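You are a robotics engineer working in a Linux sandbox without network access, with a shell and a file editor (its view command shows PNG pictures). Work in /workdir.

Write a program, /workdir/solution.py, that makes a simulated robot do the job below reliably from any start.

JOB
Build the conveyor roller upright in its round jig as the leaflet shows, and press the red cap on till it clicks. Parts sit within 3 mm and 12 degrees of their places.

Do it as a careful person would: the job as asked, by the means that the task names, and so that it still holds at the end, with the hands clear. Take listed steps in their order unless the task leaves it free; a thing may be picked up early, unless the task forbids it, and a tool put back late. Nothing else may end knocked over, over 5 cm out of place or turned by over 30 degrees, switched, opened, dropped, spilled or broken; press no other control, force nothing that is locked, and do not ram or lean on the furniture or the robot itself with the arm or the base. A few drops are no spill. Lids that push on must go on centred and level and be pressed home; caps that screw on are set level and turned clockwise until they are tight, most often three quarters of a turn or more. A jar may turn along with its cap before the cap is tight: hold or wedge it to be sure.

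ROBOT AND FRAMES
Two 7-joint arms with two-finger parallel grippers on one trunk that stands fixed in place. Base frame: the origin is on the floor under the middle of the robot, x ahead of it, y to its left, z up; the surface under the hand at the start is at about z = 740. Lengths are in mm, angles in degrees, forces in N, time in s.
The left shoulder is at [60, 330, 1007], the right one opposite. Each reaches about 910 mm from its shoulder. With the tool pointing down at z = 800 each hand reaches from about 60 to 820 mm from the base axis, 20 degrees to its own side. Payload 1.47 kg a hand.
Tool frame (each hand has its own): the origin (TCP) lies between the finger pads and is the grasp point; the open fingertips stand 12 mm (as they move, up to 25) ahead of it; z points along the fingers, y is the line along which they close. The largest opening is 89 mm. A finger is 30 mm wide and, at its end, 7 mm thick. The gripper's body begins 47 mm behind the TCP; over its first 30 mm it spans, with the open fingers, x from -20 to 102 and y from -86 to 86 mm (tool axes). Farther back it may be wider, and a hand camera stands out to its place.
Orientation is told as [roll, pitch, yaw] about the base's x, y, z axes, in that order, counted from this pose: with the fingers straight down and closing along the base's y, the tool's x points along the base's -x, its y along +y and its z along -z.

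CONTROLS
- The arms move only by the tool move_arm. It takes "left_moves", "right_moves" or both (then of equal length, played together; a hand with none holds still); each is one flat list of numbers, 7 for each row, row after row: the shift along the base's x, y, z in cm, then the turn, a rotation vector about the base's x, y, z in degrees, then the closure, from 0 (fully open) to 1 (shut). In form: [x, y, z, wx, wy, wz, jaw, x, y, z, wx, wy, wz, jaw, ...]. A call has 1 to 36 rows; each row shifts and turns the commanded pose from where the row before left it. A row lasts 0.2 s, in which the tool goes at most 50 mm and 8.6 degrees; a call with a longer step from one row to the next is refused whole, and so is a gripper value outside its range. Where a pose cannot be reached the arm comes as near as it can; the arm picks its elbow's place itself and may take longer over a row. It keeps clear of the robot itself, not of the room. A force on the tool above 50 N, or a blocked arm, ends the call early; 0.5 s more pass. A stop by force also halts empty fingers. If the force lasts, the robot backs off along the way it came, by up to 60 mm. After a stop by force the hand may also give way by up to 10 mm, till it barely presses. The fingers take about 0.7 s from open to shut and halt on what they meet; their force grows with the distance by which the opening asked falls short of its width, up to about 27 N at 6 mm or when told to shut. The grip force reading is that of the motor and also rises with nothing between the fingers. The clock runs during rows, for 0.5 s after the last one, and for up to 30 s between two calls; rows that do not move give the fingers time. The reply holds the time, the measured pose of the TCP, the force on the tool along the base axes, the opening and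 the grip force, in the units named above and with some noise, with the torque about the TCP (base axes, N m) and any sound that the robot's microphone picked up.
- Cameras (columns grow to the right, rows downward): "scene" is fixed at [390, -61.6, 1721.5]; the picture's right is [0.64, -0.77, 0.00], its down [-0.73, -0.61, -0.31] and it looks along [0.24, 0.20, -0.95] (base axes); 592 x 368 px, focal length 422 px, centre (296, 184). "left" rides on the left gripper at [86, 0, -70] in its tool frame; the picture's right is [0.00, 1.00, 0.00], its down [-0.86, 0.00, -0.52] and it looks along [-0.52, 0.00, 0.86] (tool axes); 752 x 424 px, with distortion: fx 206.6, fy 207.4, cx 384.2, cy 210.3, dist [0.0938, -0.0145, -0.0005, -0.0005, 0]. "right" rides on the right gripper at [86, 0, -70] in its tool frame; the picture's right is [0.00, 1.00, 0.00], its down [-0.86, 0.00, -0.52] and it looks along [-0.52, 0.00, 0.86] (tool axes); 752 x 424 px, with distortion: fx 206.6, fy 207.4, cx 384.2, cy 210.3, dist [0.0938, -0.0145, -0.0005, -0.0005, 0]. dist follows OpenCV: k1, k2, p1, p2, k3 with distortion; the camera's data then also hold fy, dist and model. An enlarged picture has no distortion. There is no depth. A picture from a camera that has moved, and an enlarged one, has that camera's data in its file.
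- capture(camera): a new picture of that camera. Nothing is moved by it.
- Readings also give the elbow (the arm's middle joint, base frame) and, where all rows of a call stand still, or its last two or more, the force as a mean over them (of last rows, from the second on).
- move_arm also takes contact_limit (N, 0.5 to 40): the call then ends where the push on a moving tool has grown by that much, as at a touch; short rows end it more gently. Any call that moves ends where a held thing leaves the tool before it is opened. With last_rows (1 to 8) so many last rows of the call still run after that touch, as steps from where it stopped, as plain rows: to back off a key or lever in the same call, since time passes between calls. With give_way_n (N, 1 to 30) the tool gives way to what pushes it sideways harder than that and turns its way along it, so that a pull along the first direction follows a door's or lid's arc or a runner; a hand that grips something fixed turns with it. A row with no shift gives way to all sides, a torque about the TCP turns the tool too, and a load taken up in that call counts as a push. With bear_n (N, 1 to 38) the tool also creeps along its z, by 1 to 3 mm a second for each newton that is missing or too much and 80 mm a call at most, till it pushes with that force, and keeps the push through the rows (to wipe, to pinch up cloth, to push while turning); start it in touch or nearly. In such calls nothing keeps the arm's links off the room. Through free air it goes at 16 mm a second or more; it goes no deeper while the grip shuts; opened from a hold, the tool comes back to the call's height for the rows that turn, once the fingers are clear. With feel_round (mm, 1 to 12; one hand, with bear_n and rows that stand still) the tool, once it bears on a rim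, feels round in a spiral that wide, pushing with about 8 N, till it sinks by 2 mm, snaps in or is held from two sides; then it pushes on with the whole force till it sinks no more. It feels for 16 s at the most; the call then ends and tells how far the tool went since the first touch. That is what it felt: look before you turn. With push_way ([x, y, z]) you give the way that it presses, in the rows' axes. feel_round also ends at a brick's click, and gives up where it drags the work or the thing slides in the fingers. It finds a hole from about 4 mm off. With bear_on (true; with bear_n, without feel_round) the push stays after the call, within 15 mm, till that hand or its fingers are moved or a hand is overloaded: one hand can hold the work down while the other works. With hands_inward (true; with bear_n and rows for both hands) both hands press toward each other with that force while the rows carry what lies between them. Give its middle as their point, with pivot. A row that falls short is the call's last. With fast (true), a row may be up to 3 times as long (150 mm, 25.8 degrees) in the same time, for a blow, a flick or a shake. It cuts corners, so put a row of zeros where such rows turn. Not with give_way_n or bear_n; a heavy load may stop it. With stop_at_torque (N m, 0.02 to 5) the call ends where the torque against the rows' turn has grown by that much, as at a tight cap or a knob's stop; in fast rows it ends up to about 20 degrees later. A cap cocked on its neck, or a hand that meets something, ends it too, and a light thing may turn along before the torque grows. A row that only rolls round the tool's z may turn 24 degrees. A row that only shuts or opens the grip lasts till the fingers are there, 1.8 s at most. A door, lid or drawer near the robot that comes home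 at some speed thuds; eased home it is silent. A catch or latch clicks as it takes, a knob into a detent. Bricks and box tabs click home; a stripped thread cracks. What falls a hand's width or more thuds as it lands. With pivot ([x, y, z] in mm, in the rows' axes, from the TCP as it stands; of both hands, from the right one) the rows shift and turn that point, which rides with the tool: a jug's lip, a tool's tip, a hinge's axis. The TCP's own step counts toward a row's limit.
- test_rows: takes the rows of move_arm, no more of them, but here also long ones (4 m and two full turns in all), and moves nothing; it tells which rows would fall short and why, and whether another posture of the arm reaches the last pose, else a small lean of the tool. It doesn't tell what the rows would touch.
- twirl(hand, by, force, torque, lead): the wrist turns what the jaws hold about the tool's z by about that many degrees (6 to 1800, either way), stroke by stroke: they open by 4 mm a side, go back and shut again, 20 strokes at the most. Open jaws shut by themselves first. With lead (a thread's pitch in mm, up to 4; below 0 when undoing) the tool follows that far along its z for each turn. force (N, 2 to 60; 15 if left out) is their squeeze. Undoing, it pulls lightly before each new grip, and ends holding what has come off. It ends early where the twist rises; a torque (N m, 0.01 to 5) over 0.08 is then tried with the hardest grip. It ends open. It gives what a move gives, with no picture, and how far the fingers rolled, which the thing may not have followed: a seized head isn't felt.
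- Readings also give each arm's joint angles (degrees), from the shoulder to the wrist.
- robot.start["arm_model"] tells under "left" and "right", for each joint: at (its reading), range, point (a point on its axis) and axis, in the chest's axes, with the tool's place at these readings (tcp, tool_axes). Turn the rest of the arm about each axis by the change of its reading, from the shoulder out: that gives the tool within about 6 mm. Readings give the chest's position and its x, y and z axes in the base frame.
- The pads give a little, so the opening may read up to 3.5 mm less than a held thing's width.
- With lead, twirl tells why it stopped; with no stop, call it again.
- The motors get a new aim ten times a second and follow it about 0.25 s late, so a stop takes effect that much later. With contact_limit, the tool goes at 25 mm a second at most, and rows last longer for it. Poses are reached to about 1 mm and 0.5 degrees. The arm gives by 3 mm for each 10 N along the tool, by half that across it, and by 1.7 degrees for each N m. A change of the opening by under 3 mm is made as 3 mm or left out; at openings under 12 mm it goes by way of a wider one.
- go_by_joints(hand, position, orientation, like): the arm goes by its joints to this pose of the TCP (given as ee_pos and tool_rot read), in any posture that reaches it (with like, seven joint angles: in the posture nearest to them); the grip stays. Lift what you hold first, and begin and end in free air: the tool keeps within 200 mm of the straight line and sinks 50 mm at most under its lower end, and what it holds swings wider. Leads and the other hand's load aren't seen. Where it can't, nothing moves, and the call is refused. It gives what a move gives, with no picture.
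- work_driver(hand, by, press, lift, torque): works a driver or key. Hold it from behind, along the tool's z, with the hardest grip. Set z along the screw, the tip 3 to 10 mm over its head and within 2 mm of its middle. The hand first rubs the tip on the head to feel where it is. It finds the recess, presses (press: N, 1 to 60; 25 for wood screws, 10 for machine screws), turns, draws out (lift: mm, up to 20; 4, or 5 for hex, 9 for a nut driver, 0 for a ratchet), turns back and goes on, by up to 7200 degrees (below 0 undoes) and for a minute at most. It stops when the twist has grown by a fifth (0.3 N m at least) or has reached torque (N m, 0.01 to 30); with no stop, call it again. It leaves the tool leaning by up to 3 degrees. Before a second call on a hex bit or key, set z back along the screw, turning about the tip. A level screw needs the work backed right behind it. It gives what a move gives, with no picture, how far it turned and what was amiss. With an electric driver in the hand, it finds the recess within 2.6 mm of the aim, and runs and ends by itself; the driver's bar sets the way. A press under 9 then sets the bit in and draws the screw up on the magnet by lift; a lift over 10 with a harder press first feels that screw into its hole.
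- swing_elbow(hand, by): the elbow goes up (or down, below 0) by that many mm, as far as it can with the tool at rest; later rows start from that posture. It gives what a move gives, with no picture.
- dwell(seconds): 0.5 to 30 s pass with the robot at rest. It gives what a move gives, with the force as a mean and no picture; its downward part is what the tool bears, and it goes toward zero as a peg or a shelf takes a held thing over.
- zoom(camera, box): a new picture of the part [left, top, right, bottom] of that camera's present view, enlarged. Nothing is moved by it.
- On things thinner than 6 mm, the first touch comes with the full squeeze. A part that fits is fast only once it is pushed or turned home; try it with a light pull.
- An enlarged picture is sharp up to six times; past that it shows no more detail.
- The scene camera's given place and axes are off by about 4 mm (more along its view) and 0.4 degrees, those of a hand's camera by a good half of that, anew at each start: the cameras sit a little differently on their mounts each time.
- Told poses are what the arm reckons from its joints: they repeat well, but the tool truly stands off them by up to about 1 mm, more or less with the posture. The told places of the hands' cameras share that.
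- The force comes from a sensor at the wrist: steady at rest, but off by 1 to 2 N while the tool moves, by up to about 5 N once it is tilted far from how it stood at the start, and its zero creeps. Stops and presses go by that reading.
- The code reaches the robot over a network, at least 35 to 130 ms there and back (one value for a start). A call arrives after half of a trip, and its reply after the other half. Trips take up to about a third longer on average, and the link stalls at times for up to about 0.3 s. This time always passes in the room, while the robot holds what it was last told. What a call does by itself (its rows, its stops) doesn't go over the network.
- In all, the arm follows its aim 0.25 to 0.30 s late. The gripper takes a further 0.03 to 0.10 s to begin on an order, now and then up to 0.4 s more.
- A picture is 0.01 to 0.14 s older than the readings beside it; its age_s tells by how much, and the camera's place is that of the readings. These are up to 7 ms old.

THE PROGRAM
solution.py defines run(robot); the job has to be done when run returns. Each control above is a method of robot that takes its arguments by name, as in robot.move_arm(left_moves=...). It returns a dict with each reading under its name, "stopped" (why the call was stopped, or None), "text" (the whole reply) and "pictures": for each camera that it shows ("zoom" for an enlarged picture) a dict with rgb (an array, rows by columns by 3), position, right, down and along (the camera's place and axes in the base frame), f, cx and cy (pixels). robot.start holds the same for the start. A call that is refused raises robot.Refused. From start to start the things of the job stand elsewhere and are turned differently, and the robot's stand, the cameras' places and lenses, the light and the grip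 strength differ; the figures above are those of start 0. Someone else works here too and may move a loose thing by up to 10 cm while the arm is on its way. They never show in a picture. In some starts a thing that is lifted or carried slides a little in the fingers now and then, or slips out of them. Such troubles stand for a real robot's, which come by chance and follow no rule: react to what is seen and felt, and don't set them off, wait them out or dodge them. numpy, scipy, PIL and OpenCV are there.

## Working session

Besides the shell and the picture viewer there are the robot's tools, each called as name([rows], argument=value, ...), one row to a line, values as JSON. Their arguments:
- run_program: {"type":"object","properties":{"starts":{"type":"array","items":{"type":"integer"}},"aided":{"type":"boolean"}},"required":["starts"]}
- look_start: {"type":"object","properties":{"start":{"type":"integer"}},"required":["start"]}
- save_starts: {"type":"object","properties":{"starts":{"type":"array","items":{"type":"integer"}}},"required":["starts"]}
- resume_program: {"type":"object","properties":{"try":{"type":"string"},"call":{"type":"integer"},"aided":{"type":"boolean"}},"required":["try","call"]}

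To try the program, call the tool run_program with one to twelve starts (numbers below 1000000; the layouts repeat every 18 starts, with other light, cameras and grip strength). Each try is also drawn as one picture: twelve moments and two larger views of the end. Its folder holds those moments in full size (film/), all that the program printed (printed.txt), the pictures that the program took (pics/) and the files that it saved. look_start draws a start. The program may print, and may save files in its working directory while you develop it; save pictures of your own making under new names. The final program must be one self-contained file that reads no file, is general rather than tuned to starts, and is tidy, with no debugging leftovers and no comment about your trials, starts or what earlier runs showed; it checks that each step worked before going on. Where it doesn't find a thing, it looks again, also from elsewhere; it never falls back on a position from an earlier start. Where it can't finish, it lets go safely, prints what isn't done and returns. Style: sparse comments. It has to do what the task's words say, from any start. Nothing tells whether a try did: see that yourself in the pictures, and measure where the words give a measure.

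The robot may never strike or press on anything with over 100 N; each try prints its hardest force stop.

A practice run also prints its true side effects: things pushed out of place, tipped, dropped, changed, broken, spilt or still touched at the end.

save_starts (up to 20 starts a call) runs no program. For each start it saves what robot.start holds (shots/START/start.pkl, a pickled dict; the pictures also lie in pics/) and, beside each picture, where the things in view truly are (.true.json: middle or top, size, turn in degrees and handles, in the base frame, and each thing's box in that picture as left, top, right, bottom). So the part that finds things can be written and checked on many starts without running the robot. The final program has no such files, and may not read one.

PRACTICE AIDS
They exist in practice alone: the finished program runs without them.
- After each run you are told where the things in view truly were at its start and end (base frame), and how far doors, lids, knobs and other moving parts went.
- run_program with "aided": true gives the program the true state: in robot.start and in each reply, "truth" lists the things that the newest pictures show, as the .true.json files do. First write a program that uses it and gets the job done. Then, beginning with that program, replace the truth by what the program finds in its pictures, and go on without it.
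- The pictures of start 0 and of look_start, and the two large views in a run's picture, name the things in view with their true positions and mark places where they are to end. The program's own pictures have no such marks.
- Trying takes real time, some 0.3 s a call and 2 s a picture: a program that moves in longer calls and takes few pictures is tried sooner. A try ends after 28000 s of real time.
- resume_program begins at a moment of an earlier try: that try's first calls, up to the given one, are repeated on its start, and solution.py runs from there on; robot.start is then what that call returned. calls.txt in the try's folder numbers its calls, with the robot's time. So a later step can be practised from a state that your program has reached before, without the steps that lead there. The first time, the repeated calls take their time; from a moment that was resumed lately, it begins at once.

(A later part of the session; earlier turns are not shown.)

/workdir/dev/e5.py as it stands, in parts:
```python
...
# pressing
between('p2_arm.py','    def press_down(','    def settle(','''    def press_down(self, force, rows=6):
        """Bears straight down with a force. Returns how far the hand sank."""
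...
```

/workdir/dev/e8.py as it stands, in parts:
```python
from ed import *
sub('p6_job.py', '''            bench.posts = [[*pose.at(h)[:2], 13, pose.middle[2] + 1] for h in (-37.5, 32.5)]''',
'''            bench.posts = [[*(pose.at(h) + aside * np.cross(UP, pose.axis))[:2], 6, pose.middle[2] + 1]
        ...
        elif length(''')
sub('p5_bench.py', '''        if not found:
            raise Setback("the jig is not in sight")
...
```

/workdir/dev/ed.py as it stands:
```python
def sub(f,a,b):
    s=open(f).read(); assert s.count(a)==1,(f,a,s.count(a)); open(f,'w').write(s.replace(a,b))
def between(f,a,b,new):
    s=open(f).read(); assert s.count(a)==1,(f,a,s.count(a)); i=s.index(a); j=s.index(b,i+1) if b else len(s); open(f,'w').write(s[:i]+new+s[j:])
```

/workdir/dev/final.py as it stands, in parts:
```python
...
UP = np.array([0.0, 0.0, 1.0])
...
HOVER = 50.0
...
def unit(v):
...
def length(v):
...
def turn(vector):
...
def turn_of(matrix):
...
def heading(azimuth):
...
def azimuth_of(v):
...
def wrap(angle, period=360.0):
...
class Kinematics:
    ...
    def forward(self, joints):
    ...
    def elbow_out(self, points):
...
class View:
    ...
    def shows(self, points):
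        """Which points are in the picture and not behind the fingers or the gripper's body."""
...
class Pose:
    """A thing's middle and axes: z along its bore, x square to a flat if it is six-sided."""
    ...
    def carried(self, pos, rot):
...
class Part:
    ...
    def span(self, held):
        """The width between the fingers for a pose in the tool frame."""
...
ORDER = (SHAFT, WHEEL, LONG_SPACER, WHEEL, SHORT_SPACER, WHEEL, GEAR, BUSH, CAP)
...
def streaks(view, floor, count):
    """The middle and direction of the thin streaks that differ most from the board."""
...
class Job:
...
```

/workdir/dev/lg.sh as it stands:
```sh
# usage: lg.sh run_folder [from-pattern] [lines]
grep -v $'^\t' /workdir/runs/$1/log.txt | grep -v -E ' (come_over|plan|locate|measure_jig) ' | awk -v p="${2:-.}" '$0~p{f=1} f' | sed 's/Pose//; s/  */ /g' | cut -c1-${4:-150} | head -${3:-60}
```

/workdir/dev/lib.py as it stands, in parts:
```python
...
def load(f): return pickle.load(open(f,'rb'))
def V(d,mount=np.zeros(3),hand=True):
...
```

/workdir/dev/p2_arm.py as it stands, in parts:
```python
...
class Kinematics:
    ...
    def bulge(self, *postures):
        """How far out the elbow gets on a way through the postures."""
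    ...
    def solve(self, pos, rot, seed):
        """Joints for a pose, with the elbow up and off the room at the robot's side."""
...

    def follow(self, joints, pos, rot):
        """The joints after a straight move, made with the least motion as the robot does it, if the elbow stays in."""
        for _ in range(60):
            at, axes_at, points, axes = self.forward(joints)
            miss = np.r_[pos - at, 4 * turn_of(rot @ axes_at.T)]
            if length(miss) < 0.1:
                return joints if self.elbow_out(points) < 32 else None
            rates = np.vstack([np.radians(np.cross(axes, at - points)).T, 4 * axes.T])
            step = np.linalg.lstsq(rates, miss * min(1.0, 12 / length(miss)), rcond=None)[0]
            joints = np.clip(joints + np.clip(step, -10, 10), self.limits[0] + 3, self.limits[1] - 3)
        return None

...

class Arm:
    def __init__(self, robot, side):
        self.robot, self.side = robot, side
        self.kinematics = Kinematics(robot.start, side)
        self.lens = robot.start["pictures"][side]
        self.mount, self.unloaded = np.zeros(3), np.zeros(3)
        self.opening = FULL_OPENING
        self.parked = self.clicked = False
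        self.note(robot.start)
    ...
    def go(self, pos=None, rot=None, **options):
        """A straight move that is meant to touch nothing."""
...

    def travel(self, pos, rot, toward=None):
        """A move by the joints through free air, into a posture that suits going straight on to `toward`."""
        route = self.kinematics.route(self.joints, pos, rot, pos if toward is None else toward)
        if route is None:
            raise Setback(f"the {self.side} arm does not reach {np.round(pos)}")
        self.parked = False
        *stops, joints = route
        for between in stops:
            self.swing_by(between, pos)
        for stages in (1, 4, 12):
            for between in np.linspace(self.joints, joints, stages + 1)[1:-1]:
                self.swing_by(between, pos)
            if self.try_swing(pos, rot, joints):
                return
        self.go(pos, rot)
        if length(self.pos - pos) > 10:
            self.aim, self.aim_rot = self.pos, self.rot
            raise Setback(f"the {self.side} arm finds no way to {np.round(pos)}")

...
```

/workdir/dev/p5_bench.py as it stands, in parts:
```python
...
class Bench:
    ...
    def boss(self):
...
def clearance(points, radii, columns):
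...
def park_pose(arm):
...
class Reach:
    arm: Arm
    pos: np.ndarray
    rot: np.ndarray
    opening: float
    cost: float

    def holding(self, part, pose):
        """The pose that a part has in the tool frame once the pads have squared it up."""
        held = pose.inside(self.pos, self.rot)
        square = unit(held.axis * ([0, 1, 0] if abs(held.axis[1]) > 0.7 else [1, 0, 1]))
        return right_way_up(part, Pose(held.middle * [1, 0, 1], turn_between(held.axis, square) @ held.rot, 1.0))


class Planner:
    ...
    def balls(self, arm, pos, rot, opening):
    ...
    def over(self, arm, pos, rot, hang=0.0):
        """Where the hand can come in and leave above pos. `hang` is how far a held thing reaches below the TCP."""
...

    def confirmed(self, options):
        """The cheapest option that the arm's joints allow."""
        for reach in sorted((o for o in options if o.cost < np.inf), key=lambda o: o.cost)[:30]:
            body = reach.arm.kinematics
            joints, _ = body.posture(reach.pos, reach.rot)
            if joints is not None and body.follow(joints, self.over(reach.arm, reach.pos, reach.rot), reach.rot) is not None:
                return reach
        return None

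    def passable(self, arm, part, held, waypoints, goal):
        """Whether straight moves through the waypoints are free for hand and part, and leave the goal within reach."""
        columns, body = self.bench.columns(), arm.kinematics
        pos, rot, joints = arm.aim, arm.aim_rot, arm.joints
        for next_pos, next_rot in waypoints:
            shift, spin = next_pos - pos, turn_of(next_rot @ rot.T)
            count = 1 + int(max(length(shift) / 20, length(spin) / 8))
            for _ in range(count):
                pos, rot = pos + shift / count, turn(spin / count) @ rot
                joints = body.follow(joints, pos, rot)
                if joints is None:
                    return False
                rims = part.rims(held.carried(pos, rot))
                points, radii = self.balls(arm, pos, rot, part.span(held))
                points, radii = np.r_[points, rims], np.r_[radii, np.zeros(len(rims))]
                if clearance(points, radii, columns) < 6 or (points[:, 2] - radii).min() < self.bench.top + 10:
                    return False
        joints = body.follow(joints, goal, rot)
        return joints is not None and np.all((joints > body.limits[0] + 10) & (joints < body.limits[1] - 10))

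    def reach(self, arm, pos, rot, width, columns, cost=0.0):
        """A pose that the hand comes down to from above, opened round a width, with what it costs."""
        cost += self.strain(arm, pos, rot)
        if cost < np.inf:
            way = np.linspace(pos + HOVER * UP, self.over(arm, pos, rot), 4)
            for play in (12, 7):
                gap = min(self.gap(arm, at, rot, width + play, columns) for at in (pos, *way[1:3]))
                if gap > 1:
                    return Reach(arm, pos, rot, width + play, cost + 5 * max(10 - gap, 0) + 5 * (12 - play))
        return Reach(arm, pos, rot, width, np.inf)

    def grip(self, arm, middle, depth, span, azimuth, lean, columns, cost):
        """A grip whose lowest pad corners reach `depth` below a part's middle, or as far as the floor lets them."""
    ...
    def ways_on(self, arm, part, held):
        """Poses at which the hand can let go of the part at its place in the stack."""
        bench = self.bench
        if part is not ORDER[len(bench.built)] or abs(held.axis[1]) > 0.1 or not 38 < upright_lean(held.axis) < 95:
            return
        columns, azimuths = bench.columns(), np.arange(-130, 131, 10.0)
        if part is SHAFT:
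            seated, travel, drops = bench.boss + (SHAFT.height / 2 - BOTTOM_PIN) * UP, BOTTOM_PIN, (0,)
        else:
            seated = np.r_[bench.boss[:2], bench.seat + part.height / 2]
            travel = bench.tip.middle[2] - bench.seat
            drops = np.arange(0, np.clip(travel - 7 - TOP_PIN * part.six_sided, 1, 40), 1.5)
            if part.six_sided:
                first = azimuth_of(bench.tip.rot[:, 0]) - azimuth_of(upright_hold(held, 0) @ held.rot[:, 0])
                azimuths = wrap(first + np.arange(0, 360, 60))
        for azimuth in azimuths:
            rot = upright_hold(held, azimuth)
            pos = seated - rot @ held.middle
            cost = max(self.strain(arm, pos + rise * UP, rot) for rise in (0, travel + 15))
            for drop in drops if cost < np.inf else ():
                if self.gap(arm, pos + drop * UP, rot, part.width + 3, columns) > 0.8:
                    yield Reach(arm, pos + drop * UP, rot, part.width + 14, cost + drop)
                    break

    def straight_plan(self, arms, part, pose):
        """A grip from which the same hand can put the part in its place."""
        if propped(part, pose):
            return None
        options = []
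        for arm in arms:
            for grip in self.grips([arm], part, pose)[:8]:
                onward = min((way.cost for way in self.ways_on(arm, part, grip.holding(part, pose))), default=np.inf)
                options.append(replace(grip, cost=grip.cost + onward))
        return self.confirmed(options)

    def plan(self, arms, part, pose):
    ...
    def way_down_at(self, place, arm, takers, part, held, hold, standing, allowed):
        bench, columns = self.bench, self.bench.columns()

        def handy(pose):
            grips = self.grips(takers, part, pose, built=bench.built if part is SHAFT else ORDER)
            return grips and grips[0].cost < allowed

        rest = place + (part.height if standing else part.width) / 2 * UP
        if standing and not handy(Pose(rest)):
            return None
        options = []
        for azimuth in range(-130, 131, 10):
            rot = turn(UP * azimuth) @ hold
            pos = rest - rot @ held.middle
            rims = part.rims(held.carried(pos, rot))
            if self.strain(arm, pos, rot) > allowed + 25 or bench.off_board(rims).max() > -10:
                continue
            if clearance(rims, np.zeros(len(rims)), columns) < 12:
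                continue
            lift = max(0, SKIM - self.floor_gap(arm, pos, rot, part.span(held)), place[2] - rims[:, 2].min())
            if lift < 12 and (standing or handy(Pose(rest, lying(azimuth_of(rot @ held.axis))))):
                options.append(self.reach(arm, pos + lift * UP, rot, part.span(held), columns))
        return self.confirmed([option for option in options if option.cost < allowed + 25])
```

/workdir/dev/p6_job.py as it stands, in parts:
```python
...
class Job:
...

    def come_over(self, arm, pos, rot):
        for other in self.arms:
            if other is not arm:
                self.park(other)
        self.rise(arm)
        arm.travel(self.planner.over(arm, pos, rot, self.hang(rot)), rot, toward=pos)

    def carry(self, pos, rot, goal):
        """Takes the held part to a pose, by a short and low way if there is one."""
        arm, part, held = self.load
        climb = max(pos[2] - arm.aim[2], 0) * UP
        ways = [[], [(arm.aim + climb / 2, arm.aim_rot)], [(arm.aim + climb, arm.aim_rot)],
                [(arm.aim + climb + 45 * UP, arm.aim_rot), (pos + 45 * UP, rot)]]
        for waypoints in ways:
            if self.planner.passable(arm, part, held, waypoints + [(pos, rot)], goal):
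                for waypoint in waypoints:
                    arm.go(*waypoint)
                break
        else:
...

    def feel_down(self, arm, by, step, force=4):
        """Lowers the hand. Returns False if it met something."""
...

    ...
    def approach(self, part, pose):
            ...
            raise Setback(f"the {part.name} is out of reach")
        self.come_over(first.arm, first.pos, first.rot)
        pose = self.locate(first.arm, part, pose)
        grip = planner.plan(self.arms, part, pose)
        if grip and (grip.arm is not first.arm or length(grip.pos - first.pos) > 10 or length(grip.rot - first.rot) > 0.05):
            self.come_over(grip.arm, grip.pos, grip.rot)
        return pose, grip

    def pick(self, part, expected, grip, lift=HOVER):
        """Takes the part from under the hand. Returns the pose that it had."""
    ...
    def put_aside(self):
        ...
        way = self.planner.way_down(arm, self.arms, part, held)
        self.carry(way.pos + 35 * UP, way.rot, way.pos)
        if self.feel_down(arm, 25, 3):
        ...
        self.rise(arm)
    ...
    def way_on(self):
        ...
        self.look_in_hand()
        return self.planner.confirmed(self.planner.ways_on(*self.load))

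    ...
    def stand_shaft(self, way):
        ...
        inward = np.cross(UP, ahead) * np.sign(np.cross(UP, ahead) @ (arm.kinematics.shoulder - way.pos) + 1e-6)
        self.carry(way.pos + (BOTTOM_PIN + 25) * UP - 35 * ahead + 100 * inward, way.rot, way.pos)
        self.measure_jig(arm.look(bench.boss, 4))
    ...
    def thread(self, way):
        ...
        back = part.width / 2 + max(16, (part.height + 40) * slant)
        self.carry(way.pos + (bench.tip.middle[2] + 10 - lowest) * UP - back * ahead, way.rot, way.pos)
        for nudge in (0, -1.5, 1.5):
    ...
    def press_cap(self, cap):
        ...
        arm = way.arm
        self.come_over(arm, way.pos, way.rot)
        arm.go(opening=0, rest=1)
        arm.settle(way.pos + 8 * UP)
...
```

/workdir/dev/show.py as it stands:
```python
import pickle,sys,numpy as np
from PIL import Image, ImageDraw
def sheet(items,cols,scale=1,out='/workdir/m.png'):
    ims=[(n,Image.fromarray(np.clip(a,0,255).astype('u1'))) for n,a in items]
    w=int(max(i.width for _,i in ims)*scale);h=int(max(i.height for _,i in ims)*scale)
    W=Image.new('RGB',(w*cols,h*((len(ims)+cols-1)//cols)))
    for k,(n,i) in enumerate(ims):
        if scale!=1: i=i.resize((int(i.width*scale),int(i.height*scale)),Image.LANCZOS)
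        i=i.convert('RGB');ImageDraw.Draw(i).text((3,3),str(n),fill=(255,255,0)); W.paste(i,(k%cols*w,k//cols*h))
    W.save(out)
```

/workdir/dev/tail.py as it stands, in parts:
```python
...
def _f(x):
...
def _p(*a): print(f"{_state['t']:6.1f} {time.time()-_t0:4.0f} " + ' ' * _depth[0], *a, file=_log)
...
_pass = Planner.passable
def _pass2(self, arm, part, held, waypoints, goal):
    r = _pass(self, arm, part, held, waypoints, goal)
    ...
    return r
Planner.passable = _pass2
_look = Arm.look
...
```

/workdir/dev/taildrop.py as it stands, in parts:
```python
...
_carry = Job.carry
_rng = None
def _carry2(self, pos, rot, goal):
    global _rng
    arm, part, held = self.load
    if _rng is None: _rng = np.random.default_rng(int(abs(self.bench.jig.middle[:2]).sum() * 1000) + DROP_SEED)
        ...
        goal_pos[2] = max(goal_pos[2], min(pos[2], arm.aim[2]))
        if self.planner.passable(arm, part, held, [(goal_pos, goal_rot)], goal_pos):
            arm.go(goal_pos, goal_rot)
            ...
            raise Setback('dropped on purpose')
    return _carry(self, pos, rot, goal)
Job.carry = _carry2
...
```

```bash
cd /workdir/dev && sh lg.sh 034_start93 DROPPED 14 170; echo; sh lg.sh 034_start96 DROPPED 16 200; echo; sh lg.sh 034_start109 DROPPED 22 170; echo; grep -B22 -A2 'left the tool' ../runs/034_start110/log.txt | grep -v $'^\t' | cut -c1-230
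```

```text
 114.1 182 DROPPED shaft [602. 80. 873.]
 114.1 182 stand_shaft !! Setback('dropped on purpose') 
 114.1 182 free_hands
 117.4 184 survey
 127.0 215 take_stock -> board [526.1, -360.3] [825.8, 338.3] 746.1
 127.0 215 add shaft True
 149.9 233 approach shaft ([634.5, 21.3, 760.1] tilt 90.0@-42 spin 48.5 m 0.33)
 157.1 246 approach -> [([635.9, 23.9, 760.0] tilt 90.0@-41 spin 48.3 m 0.41), None] 
 157.1 246 make_room shaft ([635.9, 23.9, 760.0] tilt 90.0@-41 spin 48.3 m 0.41)
 157.1 247 shift_aside white spacer ([705.6, -58.0, 763.9] tilt 5.8@178 spin 0.1 m 0.34)
 157.1 247 approach white spacer ([705.6, -58.0, 763.9] tilt 5.8@178 spin 0.1 m 0.34)
 176.8 266 approach -> [([706.3, -59.8, 755.6] tilt 90.0@-80 spin 9.9 m 0.58), Reach(right [707.0, -64.0, 776.0] az 280 lean -20 cost 102)] 
 176.8 266 pick white spacer ([706.3, -59.8, 755.6] tilt 90.0@-80 spin 9.9 m 0.58) Reach(right [707.0, -64.0, 776.0] az 280 lean -20 cost 102)
 179.3 269 refine -> ([705.8, -60.6, 755.6] tilt 90.0@100 spin 9.9 m 0.74) 

 114.6 177 DROPPED shaft [561. 92. 877.]
 114.6 177 stand_shaft !! Setback('dropped on purpose') 
 114.6 177 free_hands
 118.1 179 survey
 129.0 224 take_stock -> board [473.6, -359.5] [773.2, 339.6] 746.3
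 129.0 224 add shaft True
 151.4 239 approach shaft ([579.5, 11.3, 760.3] tilt 90.0@-46 spin 43.9 m 0.36)
 167.0 258 approach -> [([585.5, 19.8, 760.1] tilt 90.0@-46 spin 42.6 m 0.39), Reach(left [588.0, 18.0, 775.0] az 314 lean -12 cost 101)] 
 167.0 258 pick shaft ([585.5, 19.8, 760.1] tilt 90.0@-46 spin 42.6 m 0.39) Reach(left [588.0, 18.0, 775.0] az 314 lean -12 cost 101)
 169.6 269 refine -> ([584.2, 20.2, 753.0] tilt 92.0@-46 spin 40.1 m 0.40) 
 181.3 278 pick !! Setback('the fingers met something beside the shaft') 
 181.3 278 free_hands
 184.1 281 survey
 192.6 312 take_stock -> board [472.8, -359.8] [772.4, 339.8] 746.3
 192.6 312 add shaft True
 212.9 329 approach shaft ([578.5, 10.0, 760.1] tilt 90.0@-47 spin 43.0 m 0.42)

 114.7 185 DROPPED shaft [552. 30. 872.]
 114.7 185 stand_shaft !! Setback('dropped on purpose') 
 114.7 185 free_hands
 118.0 187 survey
 128.4 228 take_stock -> board [475.1, -360.2] [776.6, 339.0] 746.4
 128.4 228 add shaft True
 151.0 243 approach shaft ([483.5, 242.6, 760.4] tilt 90.0@-89 spin 0.2 m 0.44)
 165.1 260 approach -> [([480.6, 252.8, 760.3] tilt 90.0@-90 spin 0.4 m 0.27), Reach(left [481.0, 246.0, 776.0] az 270 lean -22 cost 53)] 
 165.1 260 pick shaft ([480.6, 252.8, 760.3] tilt 90.0@-90 spin 0.4 m 0.27) Reach(left [481.0, 246.0, 776.0] az 270 lean -22 cost 53)
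 167.7 271 refine !! Setback('the shaft is no longer under the hand') 
 167.7 271 free_hands
 176.6 277 survey
 184.2 304 take_stock -> board [475.5, -359.7] [777.2, 339.6] 746.4
 184.2 304 add shaft True
 205.5 320 approach shaft ([630.7, 207.0, 760.5] tilt 90.0@179 spin 29.5 m 0.21)
 212.2 333 free_hands
 212.2 333 survey
 225.7 362 take_stock -> board [475.7, -360.0] [776.8, 339.4] 746.4
 225.7 362 add shaft True
 246.7 378 approach shaft ([585.0, 59.5, 760.4] tilt 90.0@-65 spin 24.6 m 0.21)
 254.4 390 free_hands
 254.4 390 survey

 937.0 1138    measure_jig ->  Pose([679.2, 66.6, 765.9] tilt 0.0@0 spin 0.0 m 0.68) v100
 937.0 1139    come_over right [493.9, 41.8, 1010.3] R
 941.3 1142    measure_jig ->  Pose([679.2, 66.6, 765.9] tilt 0.0@0 spin 0.0 m 0.68) v101
 941.3 1142   approach yellow bush Pose([509.8, -39.6, 752.1] tilt 13.0@-85 spin 0.1 m 0.77)
 941.3 1143    plan -> Reach(left [502.0, -38.0, 775.0] az 350 lean 47 cost 74) 
 941.3 1143    come_over left [502.2, -38.2, 774.6] R
 950.2 1150    locate -> Pose([511.1, -42.1, 752.4] tilt 0.0@-66 spin 0.0 m 0.89) 
 950.2 1150    plan -> Reach(right [503.0, -42.0, 775.0] az 360 lean 47 cost 20) 
 950.2 1150    come_over right [503.5, -42.1, 774.6] R
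 957.2 1155   approach -> [Pose([511.1, -42.1, 752.4] tilt 0.0@-66 spin 0.0 m 0.89), Reach(right [503.0, -42.0, 775.0] az 360 lean 47 cost 20)] 
 957.2 1155   pick yellow bush Pose([511.1, -42.1, 752.4] tilt 0.0@-66 spin 0.0 m 0.89) Reach(right [503.0, -42.0, 775.0] az 360 lean 47 cost 20)
 960.4 1158    refine -> Pose([510.8, -42.2, 752.4] tilt 0.0@-29 spin 0.0 m 0.85) 
 973.5 1173   pick -> Pose([510.8, -42.2, 752.4] tilt 0.0@-29 spin 0.0 m 0.85) 
 973.5 1173    look_in_hand -> view104 held [-10.8, -0.0, 20.3] lean 46.9 roll -0.0 m 0.84 w 22.1
 973.5 1174   way_on -> Reach(right [672.0, 67.0, 935.0] az 360 lean 47 cost 9) 
 973.5 1174   thread Reach(right [672.0, 67.0, 935.0] az 360 lean 47 cost 9)
 973.5 1174       NOPASS right [57.4, 30.4, -1.1, 127.7, 79.3, -37.9, -30.2] [503.1, -42.2, 824.3] [165.1, 0.0, 71.8] [644.8, 66.6, 968.3] [-165.1, 0.0, -71.6] [671.8, 66.6, 935.1]
 973.5 1174    come_over right [644.8, 66.6, 968.3] R
 976.9 1178        refused go_by_joints it found no way there; nothing moved [ 645.   67. 1012.] [ 43.  24.  -5.  93. -50.  35.  75.]
 978.7 1180        refused go_by_joints it found no way there; nothing moved [ 600.  160. 1130.] [ 46.  18.   1. 101.  35.  -6.  -6.]
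 978.7 1181        refused go_by_joints it found no way there; nothing moved [ 591.  166. 1060.] [45. 21. -2. 97. -7. 14. 34.]
 978.7 1181        refused go_by_joints it found no way there; nothing moved [ 645.   67. 1012.] [ 43.  24.  -5.  93. -50.  35.  75.]
 988.0 1191        #594 right [588.4, 174.7, 1079.2] F [0.1, 0.6, 1.5] w 0.0 stopped (right hand): the held thing left the tool; the commanded pose heard: thud
 988.0 1191    come_over !! Setback('the right arm was stopped: stopped (right hand): the held thing left the tool; the commanded pose is now the measured one') 
 988.0 1191  free_hands
 989.4 1192      #595 right [588.4, 174.7, 1079.1] F [0.05, 0.43, 1.55] w 36.1 None heard: thud
```

```bash
cd /workdir/dev && cat > t_v.py <<'E'
from lib import *
ims=[]
for r in ('034_start93','034_start96','034_start109'):
    vs=load(f'/workdir/runs/{r}/views.pkl')
    c=[d for d in vs[10:] if d['truth'] and any('shaft' in t['name'] for t in d['truth'])] if isinstance(vs[-1]['truth'],list) else vs
    d=vs[-1]; print(r,len(vs),d['t'],[t for t in (d['truth'] or []) if 'shaft' in str(t)][:1])
    ims+= [vs[-2]['rgb'],vs[-1]['rgb']]
im=np.vstack([np.hstack([cv2.resize(i,(640,360)) for i in ims[k:k+2]]) for k in (0,2,4)])
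cv2.imwrite('/workdir/m.png',im[...,::-1])
E
python3 t_v.py | cut -c1-400
```

```text
034_start93 62 581.0 [{'name': 'six-sided roller shaft', 'centre': [634.0, 25.0, 753.0], 'size': [18.0, 18.0, 165.0], 'yaw': -41.0, 'tilt': 92, 'foot_top_z': [741.0, 765.0]}]
034_start96 64 703.4 [{'name': 'six-sided roller shaft', 'centre': [585.0, 20.0, 753.0], 'size': [18.0, 18.0, 165.0], 'yaw': -135.0, 'tilt': 92, 'foot_top_z': [738.0, 768.0]}]
034_start109 62 565.9 [{'name': 'six-sided roller shaft', 'centre': [617.0, -3.0, 781.0], 'size': [18.0, 18.0, 165.0], 'yaw': -118.0, 'tilt': 68, 'foot_top_z': [739.0, 823.0]}]
```

View /workdir/m.png

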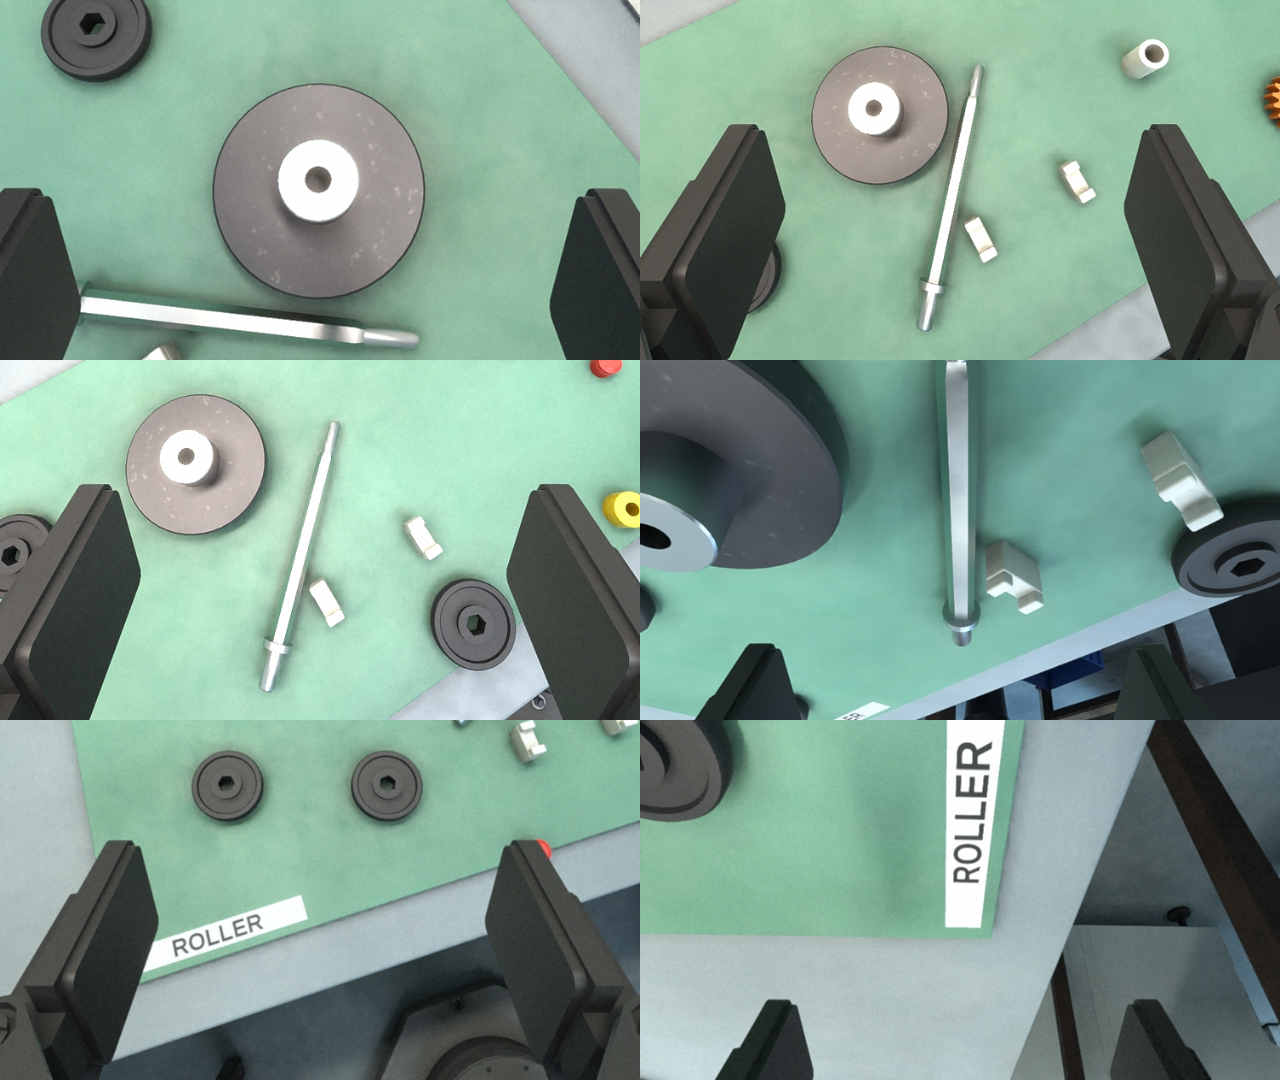

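```bash
cd /workdir/dev && grep -h NOPASS ../runs/034*/log.txt | cut -c14-220; cat > t_pass.py <<'E'
from lib import *
import re
class R: start=load('/workdir/shots/0/start.pkl')
job=Job(R)
def follow(k,joints,pos,rot):
    for _ in range(60):
        at, axes_at, points, axes = k.forward(joints)
        miss = np.r_[pos - at, 4 * turn_of(rot @ axes_at.T)]
        if length(miss) < 0.1: break
        rates = np.vstack([np.radians(np.cross(axes, at - points)).T, 4 * axes.T])
        step = np.linalg.lstsq(rates, miss * min(1.0, 12 / length(miss)), rcond=None)[0]
        joints = np.clip(joints + np.clip(step, -10, 10), k.limits[0] + 3, k.limits[1] - 3)
    return joints,round(k.elbow_out(points)),round(length(miss),1)
for f in sorted(glob.glob('/workdir/runs/034*/log.txt')):
  for l in open(f):
    if 'NOPASS' not in l: continue
    k=job.arms['right' in l].kinematics
    j,p0,r0,p1,r1,g=[np.array(eval(x)) for x in re.findall(r'\[.*?\]',l)]; r0,r1=turn(r0),turn(r1)
    print(f[-20:],j)
    for s in (0.25,0.5,0.75,1):
        j,o,m=follow(k,j,p0+s*(p1-p0),turn(s*turn_of(r1@r0.T))@r0); print('   ',j.round(),o,m)
    j,o,m=follow(k,j,g,r1); print('  g',j.round(),o,m)
E
python3 t_pass.py | head -50
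```

```text
     NOPASS right [57.4, 30.4, -1.1, 127.7, 79.3, -37.9, -30.2] [503.1, -42.2, 824.3] [165.1, 0.0, 71.8] [644.8, 66.6, 968.3] [-165.1, 0.0, -71.6] [671.8, 66.6, 935.1]
     NOPASS right [59.9, 33.4, -10.2, 122.9, 63.5, -27.6, -25.9] [553.1, -3.2, 825.4] [-160.9, -14.1, -70.0] [676.6, 32.5, 968.5] [-165.1, 0.0, -71.8] [702.1, 32.5, 883.4]
     NOPASS right [43.6, 28.6, -6.8, 132.2, 65.1, -33.3, -22.0] [577.7, -173.0, 825.0] [160.9, -14.1, 70.0] [678.4, 32.5, 968.7] [165.1, 0.0, 71.6] [702.4, 32.5, 951.2]
     NOPASS right [50.4, 33.3, -12.4, 106.3, -90.9, 16.4, 117.2] [574.1, 77.0, 823.4] [-160.9, -14.1, -70.0] [603.8, -254.0, 967.2] [-160.2, -16.2, -69.5] [643.9, -245.8, 824.9]
     NOPASS right [36.1, 50.4, -1.4, 65.1, -18.4, 72.9, -62.2] [628.1, -15.0, 832.6] [100.6, 128.6, -17.7] [621.1, 119.2, 810.9] [-126.9, 106.5, 22.4] [621.1, 119.2, 775.9]
     NOPASS left [27.0, 29.5, -8.0, 131.6, 55.3, -31.1, -18.6] [620.7, 308.0, 823.8] [-155.8, -27.5, -67.7] [632.7, -79.7, 969.1] [-160.3, -15.9, -69.5] [672.9, -71.6, 905.9]
034_start110/log.txt [ 57.4  30.4  -1.1 127.7  79.3 -37.9 -30.2]
    [ 55.  32.  -1. 113.  95. -36. -52.] -163 0.0
    [ 49.  36.   4.  95. 109. -40. -74.] -164 0.0
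    [ 43.  43.  11.  73. 117. -48. -92.] -171 0.0
    [  44.   75.   52.   15.   93.  -72. -124.] -236 61.9
  g [  32.   69.   50.   29.   90.  -67. -110.] -208 32.4
/034_start90/log.txt [ 59.9  33.4 -10.2 122.9  63.5 -27.6 -25.9]
    [ 65.  36. -18. 105. 102. -22. -64.] -187 0.0
    [ 49.  39.  -2.  88. 117. -32. -88.] -169 0.0
    [  41.   45.    7.   68.  124.  -43. -103.] -167 0.1
    [  34.   59.   49.   37.   96.  -59. -110.] -189 0.9
  g [  39.   82.   52.   20.   92.  -62. -122.] -184 6.5
/034_start90/log.txt [ 43.6  28.6  -6.8 132.2  65.1 -33.3 -22. ]
    [ 50.  30. -10. 116.  91. -29. -50.] -141 0.0
    [ 43.  35.  -1.  96. 110. -35. -77.] -142 0.0
    [ 37.  43.  10.  74. 119. -44. -97.] -150 0.0
    [  34.   70.   56.   26.   90.  -69. -121.] -205 34.6
  g [  40.   79.   52.   16.   96.  -64. -130.] -225 130.3
/034_start94/log.txt [ 50.4  33.3 -12.4 106.3 -90.9  16.4 117.2]
    [  46.   23.  -17.  116. -102.   10.  120.] -106 0.1
    [  40.   15.  -21.  121. -111.    3.  121.] -64 0.1
    [  33.    8.  -25.  123. -119.   -5.  120.] -30 0.1
    [  16.    6.  -20.  120. -124.  -15.  116.] -4 0.0
  g [ -29.   30.   34.  115. -151.    7.  132.] 65 0.0
/034_start97/log.txt [ 36.1  50.4  -1.4  65.1 -18.4  72.9 -62.2]
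    [ 33.  42.   5.  83. -29.  51. -94.] -131 0.1
    [  22.   41.   17.   91.  -33.   35. -134.] -98 0.0
    [  -4.   60.   55.   84.  -55.   44. -172.] -23 5.7
    [  -1.   82.   79.   61.  -63.   69. -172.] -48 208.1
  g [  -1.   90.   88.   60.  -76.   73. -172.] -50 203.3
/034_start97/log.txt [ 27.   29.5  -8.  131.6  55.3 -31.1 -18.6]
    [ 43.  31. -12. 116.  93. -29. -50.] -123 0.0
    [ 41.  36.  -0.  95. 113. -41. -73.] -139 0.0
    [ 41.  47.   9.  67. 120. -55. -89.] -171 0.0
    [  59.   87.   48.   17.   90.  -81. -119.] -246 138.3
  g [ 28.  61.  59.  34.  82. -62. -93.] -157 219.6
```

```bash
cd /workdir/dev && cp -r /workdir/dev /workdir/dev_bak034 && python3 - <<'E'
from ed import *
between('p2_arm.py','''    def follow(self''','''class Arm:''','''    def postures(self, pos, rot):
        """The distinct postures for a pose, the easiest first."""
        bearing = azimuth_of(pos - self.shoulder)
        twist = wrap(bearing - azimuth_of(np.cross(UP, rot[:, 1])))
        bend = 55 - np.degrees(np.arcsin(rot[:, 2] @ heading(bearing)))
        side = -self.outward
        solved = [self.solve(pos, rot, [side * bearing, 25, 0, 105, roll, pitch, side * twist - roll])
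                  for roll, pitch in ((0, bend), (60, bend), (-60, bend), (110, 30), (-110, 30))]
        found = []
        for joints, _ in sorted(filter(None, solved), key=lambda solution: solution[1]):
            if all(abs(joints[4] - other[4]) > 30 for other in found):
                found.append(joints)
        return found

    def follow(self, joints, *poses, margin=3):
        """The joints after straight moves through poses, made with the least motion as the robot does it.
        None if the elbow would swing out or a joint would come within a margin of its limit."""
        allowed = max(32, self.elbow_out(self.forward(joints)[2]) + 1)
        for pos, rot in poses:
            for _ in range(70):
                at, axes_at, points, axes = self.forward(joints)
                miss = np.r_[pos - at, 4 * turn_of(rot @ axes_at.T)]
                if length(miss) < 0.1 or self.elbow_out(points) > allowed:
                    break
                rates = np.vstack([np.radians(np.cross(axes, at - points)).T, 4 * axes.T])
                step = np.linalg.lstsq(rates, miss * min(1.0, 12 / length(miss)), rcond=None)[0]
                joints = np.clip(joints + np.clip(step, -10, 10), self.limits[0] + 3, self.limits[1] - 3)
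            if length(miss) >= 0.1 or np.any((joints < self.limits[0] + margin) | (joints > self.limits[1] - margin)):
                return None
        return joints

    def route(self, joints, pos, rot, beyond=None):
        """The postures by which the arm gets to a pose with its elbow kept in.
        From there a straight move is to lead on to the posture `beyond`."""
        goals = self.postures(pos, rot)
        if beyond is None:
            goals = goals[:1]
        else:
            ends = [self.follow(goal, self.forward(beyond)[:2]) for goal in goals]
            fitting = [goal for goal, end in zip(goals, ends) if end is not None and abs(end[4] - beyond[4]) < 60]
            goals = [goal for goal in (self.follow(beyond, (pos, rot)), *fitting) if goal is not None] or goals[:1]
        rolls = np.arange(7) % 2 == 0
        routes = [stops + [goal] for goal in goals
                  for stops in ([], [np.where(rolls, goal, joints)], [np.where(rolls, joints, goal)])]
        return min(routes, default=None, key=lambda route: (
            max(self.bulge(joints, *route), 45) + 10 * len(route) + max(abs(route[-1][2]) - 30, 0)))


''')
between('p2_arm.py','''    def travel(self''','''        if route is None:''','''    def travel(self, pos, rot, beyond=None):
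        """A move by the joints through free air."""
        route = self.kinematics.route(self.joints, pos, rot, beyond)
''')
sub('p5_bench.py','''    cost: float

''','''    cost: float
    entry: np.ndarray = None    # where the hand comes down from with a part
    onward: "Reach" = None      # where it takes the part that it grips here
    joints: np.ndarray = None

''')
between('p5_bench.py','''    def confirmed(self''','''    def passable(self''','''    def leads_to(self, way, joints, *first):
        """Whether the arm can take a part to a way by straight moves, and leave again."""
        places = (way.entry, way.pos, self.over(way.arm, way.pos, way.rot))
        return way.arm.kinematics.follow(joints, *first, *((pos, way.rot) for pos in places), margin=10) is not None

    def confirmed(self, options, carrying=False):
        """The cheapest option that the arm's joints allow; if it can be, one that a part is carried straight to or from."""
        fallback = None
        for reach in sorted((o for o in options if o.cost < np.inf), key=lambda o: o.cost)[:30]:
            if fallback and reach.cost > fallback.cost + 45:
                break
            arm, hover = reach.arm, (reach.pos + HOVER * UP, reach.rot)
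            for joints in arm.kinematics.postures(reach.pos, reach.rot):
                if arm.kinematics.follow(joints, (self.over(arm, reach.pos, reach.rot), reach.rot)) is not None:
                    found = replace(reach, joints=joints)
                    if self.leads_to(reach, arm.joints) if carrying else (
                            not reach.onward or self.leads_to(reach.onward, joints, hover)):
                        return found
                    fallback = fallback or found
        return fallback

''')
between('p5_bench.py','''    def passable(self''','''    def reach(self''','''    def passable(self, part, held, waypoints, way):
        """Whether straight moves through the waypoints are free for hand and part, and lead on to the way."""
        arm, columns = way.arm, self.bench.columns()
        pos, rot = arm.aim, arm.aim_rot
        for next_pos, next_rot in waypoints:
            shift, spin = next_pos - pos, turn_of(next_rot @ rot.T)
            count = 1 + int(max(length(shift) / 20, length(spin) / 8))
            for _ in range(count):
                pos, rot = pos + shift / count, turn(spin / count) @ rot
                rims = part.rims(held.carried(pos, rot))
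                points, radii = self.balls(arm, pos, rot, part.span(held))
                points, radii = np.r_[points, rims], np.r_[radii, np.zeros(len(rims))]
                if clearance(points, radii, columns) < 6 or (points[:, 2] - radii).min() < self.bench.top + 10:
                    return False
        return self.leads_to(way, arm.joints, *waypoints)

''')
sub('p5_bench.py','''                    yield Reach(arm, pos + drop * UP, rot, part.width + 14, cost + drop)''','''                    yield Reach(arm, pos + drop * UP, rot, part.width + 14, cost + drop, pos + (travel + 10) * UP)''')
sub('p5_bench.py','''                onward = min((way.cost for way in self.ways_on(arm, part, grip.holding(part, pose))), default=np.inf)
                options.append(replace(grip, cost=grip.cost + onward))
''','''                ways = sorted(self.ways_on(arm, part, grip.holding(part, pose)), key=lambda way: way.cost)
                options += [replace(grip, cost=grip.cost + way.cost, onward=way) for way in ways[:5:2] + ways[1:2]]
''')
sub('p5_bench.py','''                    return Reach(arm, pos, rot, width + play, cost + 5 * max(10 - gap, 0) + 5 * (12 - play))''',
'''                    return Reach(arm, pos, rot, width + play, cost + 5 * max(10 - gap, 0) + 5 * (12 - play), pos + 35 * UP)''')
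sub('p5_bench.py','''        return self.confirmed([option for option in options if option.cost < allowed + 25])''','''        return self.confirmed([option for option in options if option.cost < allowed + 25], carrying=True)''')
sub('p6_job.py','''    def come_over(self, arm, pos, rot):''','''    def come_over(self, arm, pos, rot, joints=None):
        """Brings a hand high above a pose, at which the arm is to have the joints given."""''')
sub('p6_job.py','''rot, toward=pos)''','''rot, joints)''')
between('p6_job.py','''    def carry(self''','''    def feel_down(self''','''    def carry(self, pos, way):
        """Takes the held part to a place near a way, by a short and low path if there is one."""
        (arm, part, held), rot = self.load, way.rot
        climb = max(pos[2] - arm.aim[2], 0) * UP
        paths = [[], [(arm.aim + climb / 2, arm.aim_rot)], [(arm.aim + climb, arm.aim_rot)],
                 [(arm.aim + climb + 45 * UP, arm.aim_rot), (pos + 45 * UP, rot)]]
        for waypoints in paths:
            if self.planner.passable(part, held, waypoints + [(pos, rot)], way):
                for waypoint in waypoints:
                    arm.go(*waypoint, step=25)
                break
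        else:
            self.come_over(arm, pos, rot, way.joints)
        arm.go(pos, rot, step=25, rest=2)

''')
sub('p6_job.py','''        self.come_over(first.arm, first.pos, first.rot)''','''        self.come_over(first.arm, first.pos, first.rot, first.joints)''')
sub('p6_job.py','''        if grip and (grip.arm is not first.arm or length(grip.pos - first.pos) > 10 or length(grip.rot - first.rot) > 0.05):
            self.come_over(grip.arm, grip.pos, grip.rot)''','''        if grip and (grip.arm is not first.arm or length(grip.joints - first.joints) > 4):
            self.come_over(grip.arm, grip.pos, grip.rot, grip.joints)''')
sub('p6_job.py','''self.carry(way.pos + 35 * UP, way.rot, way.pos)''','''self.carry(way.entry, way)''')
sub('p6_job.py','''100 * inward, way.rot, way.pos)''','''100 * inward, way)''')
sub('p6_job.py','''back * ahead, way.rot, way.pos)''','''back * ahead, way)''')
sub('p6_job.py','''        self.come_over(grip.arm, grip.pos, grip.rot)
        self.pick(part, pose, grip, self''','''        self.come_over(grip.arm, grip.pos, grip.rot, grip.joints)
        self.pick(part, pose, grip, self''')
sub('p6_job.py','''        self.come_over(arm, way.pos, way.rot)
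''','''        self.come_over(arm, way.pos, way.rot, way.joints)
''')
sub('p6_job.py','''self.planner.confirmed(self.planner.ways_on(*self.load))''','''self.planner.confirmed(self.planner.ways_on(*self.load), carrying=True)''')
for f in ('tail.py','taildrop.py'):
    between(f,"def _pass2(","Planner.passable = _pass2","""def _pass2(self, part, held, waypoints, way):
    r = _pass(self, part, held, waypoints, way); arm = way.arm
    if not r and len(waypoints) == 3: _p('   NOPASS', arm.side, _f(arm.joints), _f(arm.aim), _f(turn_of(arm.aim_rot)), _f(waypoints[-1][0]), _f(turn_of(waypoints[-1][1])), _f(way.pos))
    return r
""")
sub('taildrop.py',"""def _carry2(self, pos, rot, goal):
    global _rng
""","""def _carry2(self, pos, way):
    global _rng
    rot = way.rot
""")
sub('taildrop.py',"self.planner.passable(arm, part, held, [(goal_pos, goal_rot)], goal_pos)","self.planner.passable(part, held, [(goal_pos, goal_rot)], Reach(arm, goal_pos, goal_rot, 0, 0, goal_pos))")
sub('taildrop.py',"return _carry(self, pos, rot, goal)","return _carry(self, pos, way)")
E
grep -n 'posture(' p*.py; cat > t_layouts.py <<'E'
from lib import *
import sys
class R: start=load('/workdir/shots/0/start.pkl')
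rng=np.random.default_rng(int(sys.argv[1])); stats=[]
for n in range(int(sys.argv[2])):
    job=Job(R); b=job.bench; P=job.planner
    cx=rng.choice([625,675,725]); cy=-10 if cx<725 else 40
    b.low=np.array([cx-150.,cy-350]); b.high=np.array([cx+150.,cy+350])
    b.jig=Pose(np.array([cx+rng.uniform(-80,60),cy+(rng.uniform(-90,90) if rng.random()<.6 else rng.uniform(-290,290)),766.5]))
    k=rng.integers(1,9); part=ORDER[k]; b.built=list(ORDER[:k]); b.tip=Pose(b.boss+143*UP,turn(UP*rng.uniform(0,60)))
    while 1:
        p=np.array([cx+rng.uniform(-150,120),cy+rng.uniform(-320,320),746+part.height/2])
        if length((p-b.boss)[:2])>95: break
    pose=Pose(p,turn(UP*rng.uniform(0,60))); b.loose=[(part,pose)]
    t=time.time(); g=P.plan(job.arms,part,pose); dt=time.time()-t
    if g is None: print('NOGRIP',part.name,p); continue
    if not g.onward: stats.append((2,0,dt,0)); continue
    arm=g.arm; K=arm.kinematics; j0=K.postures(*park_pose(arm))[0]; ov=P.over(arm,g.pos,g.rot)
    r=K.route(j0,ov,g.rot,g.joints); bul=K.bulge(j0,*r)
    j=K.follow(r[-1],(g.pos,g.rot),(g.pos+50*UP,g.rot))
    if j is None: print('descent fails',p,g.joints,r[-1]); continue
    arm.joints=j; arm.aim=arm.pos=g.pos+50*UP; arm.aim_rot=g.rot; held=g.holding(part,pose); b.loose=[]
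    w=P.confirmed(P.ways_on(arm,part,held),carrying=True)
    ahead=unit(w.rot[:,2]*[1,1,0]); pos=w.entry-40*ahead; climb=(pos[2]-arm.aim[2])*UP
    ok=any(P.passable(part,held,wp+[(pos,w.rot)],w) for wp in ([],[(arm.aim+climb/2,g.rot)],[(arm.aim+climb,g.rot)]))
    stats.append((ok,bul,dt,g.joints[5]))
    if not ok: print('nopass',arm.side,part.name,p.round(),b.boss.round(),g.joints.round(),round(g.cost),P.leads_to(w,j),P.leads_to(g.onward,g.joints,(g.pos+50*UP,g.rot)))
s=np.array(stats,float); print('straight',(s[:,0]==1).sum(),'nopass',(s[:,0]==0).sum(),'relay',(s[:,0]==2).sum(),'bulge',np.percentile(s[:,1],[50,90,100]),'time',np.percentile(s[:,2],[50,90,100]),'j6>0',(s[:,3]>0).mean())
E
(python3 t_layouts.py 1 120 > o1.txt &  python3 t_layouts.py 2 120 > o2.txt; wait; cat o1.txt o2.txt)
```

```text
nopass right blue spacer [696. -87. 757.] [596. -24. 787.] [ 11.  56. -11.  84. -88. -38.  61.] 21 True True
nopass right white spacer [ 660. -119.  764.] [604. -21. 787.] [  5.  49.  -5. 100. -81. -37.  44.] 23 True True
nopass right yellow bush [ 724. -168.  753.] [ 552. -179.  787.] [  4.  55.  -9.  88. -84. -35.  58.] 22 True True
straight 115 nopass 3 relay 2 bulge [11.32 32.   54.74] time [0.2  0.33 0.42] j6>0 0.475
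straight 120 nopass 0 relay 0 bulge [11.76 32.55 49.16] time [0.22 0.33 0.38] j6>0 0.38333333333333336
```

```bash
cd /workdir/dev && python3 - <<'E'
from ed import *
sub('p5_bench.py','ways[:5:2] + ways[1:2]]','ways[:3]]')
E
cat > t_prop.py <<'E'
from lib import *
vs=load('/workdir/runs/034_start109/views.pkl')
L=open('/workdir/runs/034_start109/log.txt').read()
ims=[]
for n,d in enumerate(vs):
    tr=[t for t in (d['truth'] or []) if 'shaft' in t['name']]
    if d['t']<118 or d['t']>260: continue
    v=V(d); c=np.array([617,-3,781.]); 
    if v.shows(c[None])[0]:
        st=streaks(v,746.4,3)
        print(n,d['t'],'f',round(v.focal),v.position.round(),[(p[:2].round().tolist(),a) for p,a in st]); ims.append(cv2.resize(d['rgb'],(426,240)))
sheet(ims[:12],3) if False else cv2.imwrite('/workdir/m.png',np.vstack([np.hstack((ims+[ims[0]*0]*12)[k:k+3]) for k in (0,3,6,9)])[...,::-1])
E
python3 t_prop.py
```

```text
10 121.3 f 360 [ 589.  102. 1174.] [([497.0, 281.0], 90), ([581.0, 69.0], 115), ([605.0, 1.0], 100)]
11 128.4 f 360 [ 588. -120. 1166.] [([580.0, 53.0], 125), ([496.0, 211.0], 90), ([696.0, 113.0], 60)]
12 146.5 f 752 [ 614.  -58. 1037.] [([590.0, 41.0], 110), ([620.0, -5.0], 130), ([670.0, 19.0], 90)]
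13 151.0 f 752 [ 621.  -68. 1036.] [([613.0, -4.0], 115), ([531.0, 22.0], 0), ([579.0, -56.0], 155)]
16 179.9 f 409 [ 498.  240. 1224.] [([494.0, 286.0], 90), ([678.0, -228.0], 0), ([586.0, 58.0], 110)]
17 184.2 f 410 [ 498. -260. 1217.] [([618.0, 206.0], 0), ([574.0, 62.0], 135), ([646.0, 28.0], 55)]
18 200.9 f 751 [ 613.  -58. 1037.] [([592.0, 37.0], 110), ([612.0, -17.0], 105), ([672.0, 23.0], 90)]
19 205.5 f 751 [ 611.  -46. 1036.] [([605.0, 14.0], 115), ([639.0, -24.0], 135)]
21 220.0 f 329 [ 559.  202. 1134.] [([495.0, 285.0], 90), ([749.0, -233.0], 0), ([585.0, 63.0], 110)]
22 225.7 f 329 [ 558. -220. 1127.] [([633.0, 211.0], 0), ([575.0, 61.0], 135), ([663.0, 45.0], 70)]
23 242.2 f 751 [ 613.  -60. 1037.] [([586.0, 53.0], 110), ([614.0, -21.0], 105), ([670.0, 17.0], 90)]
24 246.7 f 751 [ 622.  -68. 1036.] [([614.0, -4.0], 115), ([532.0, 22.0], 0), ([580.0, -56.0], 155)]
25 254.4 f 553 [ 591.   58. 1080.] [([579.0, 68.0], 115), ([621.0, 0.0], 130), ([573.0, -56.0], 155)]
```

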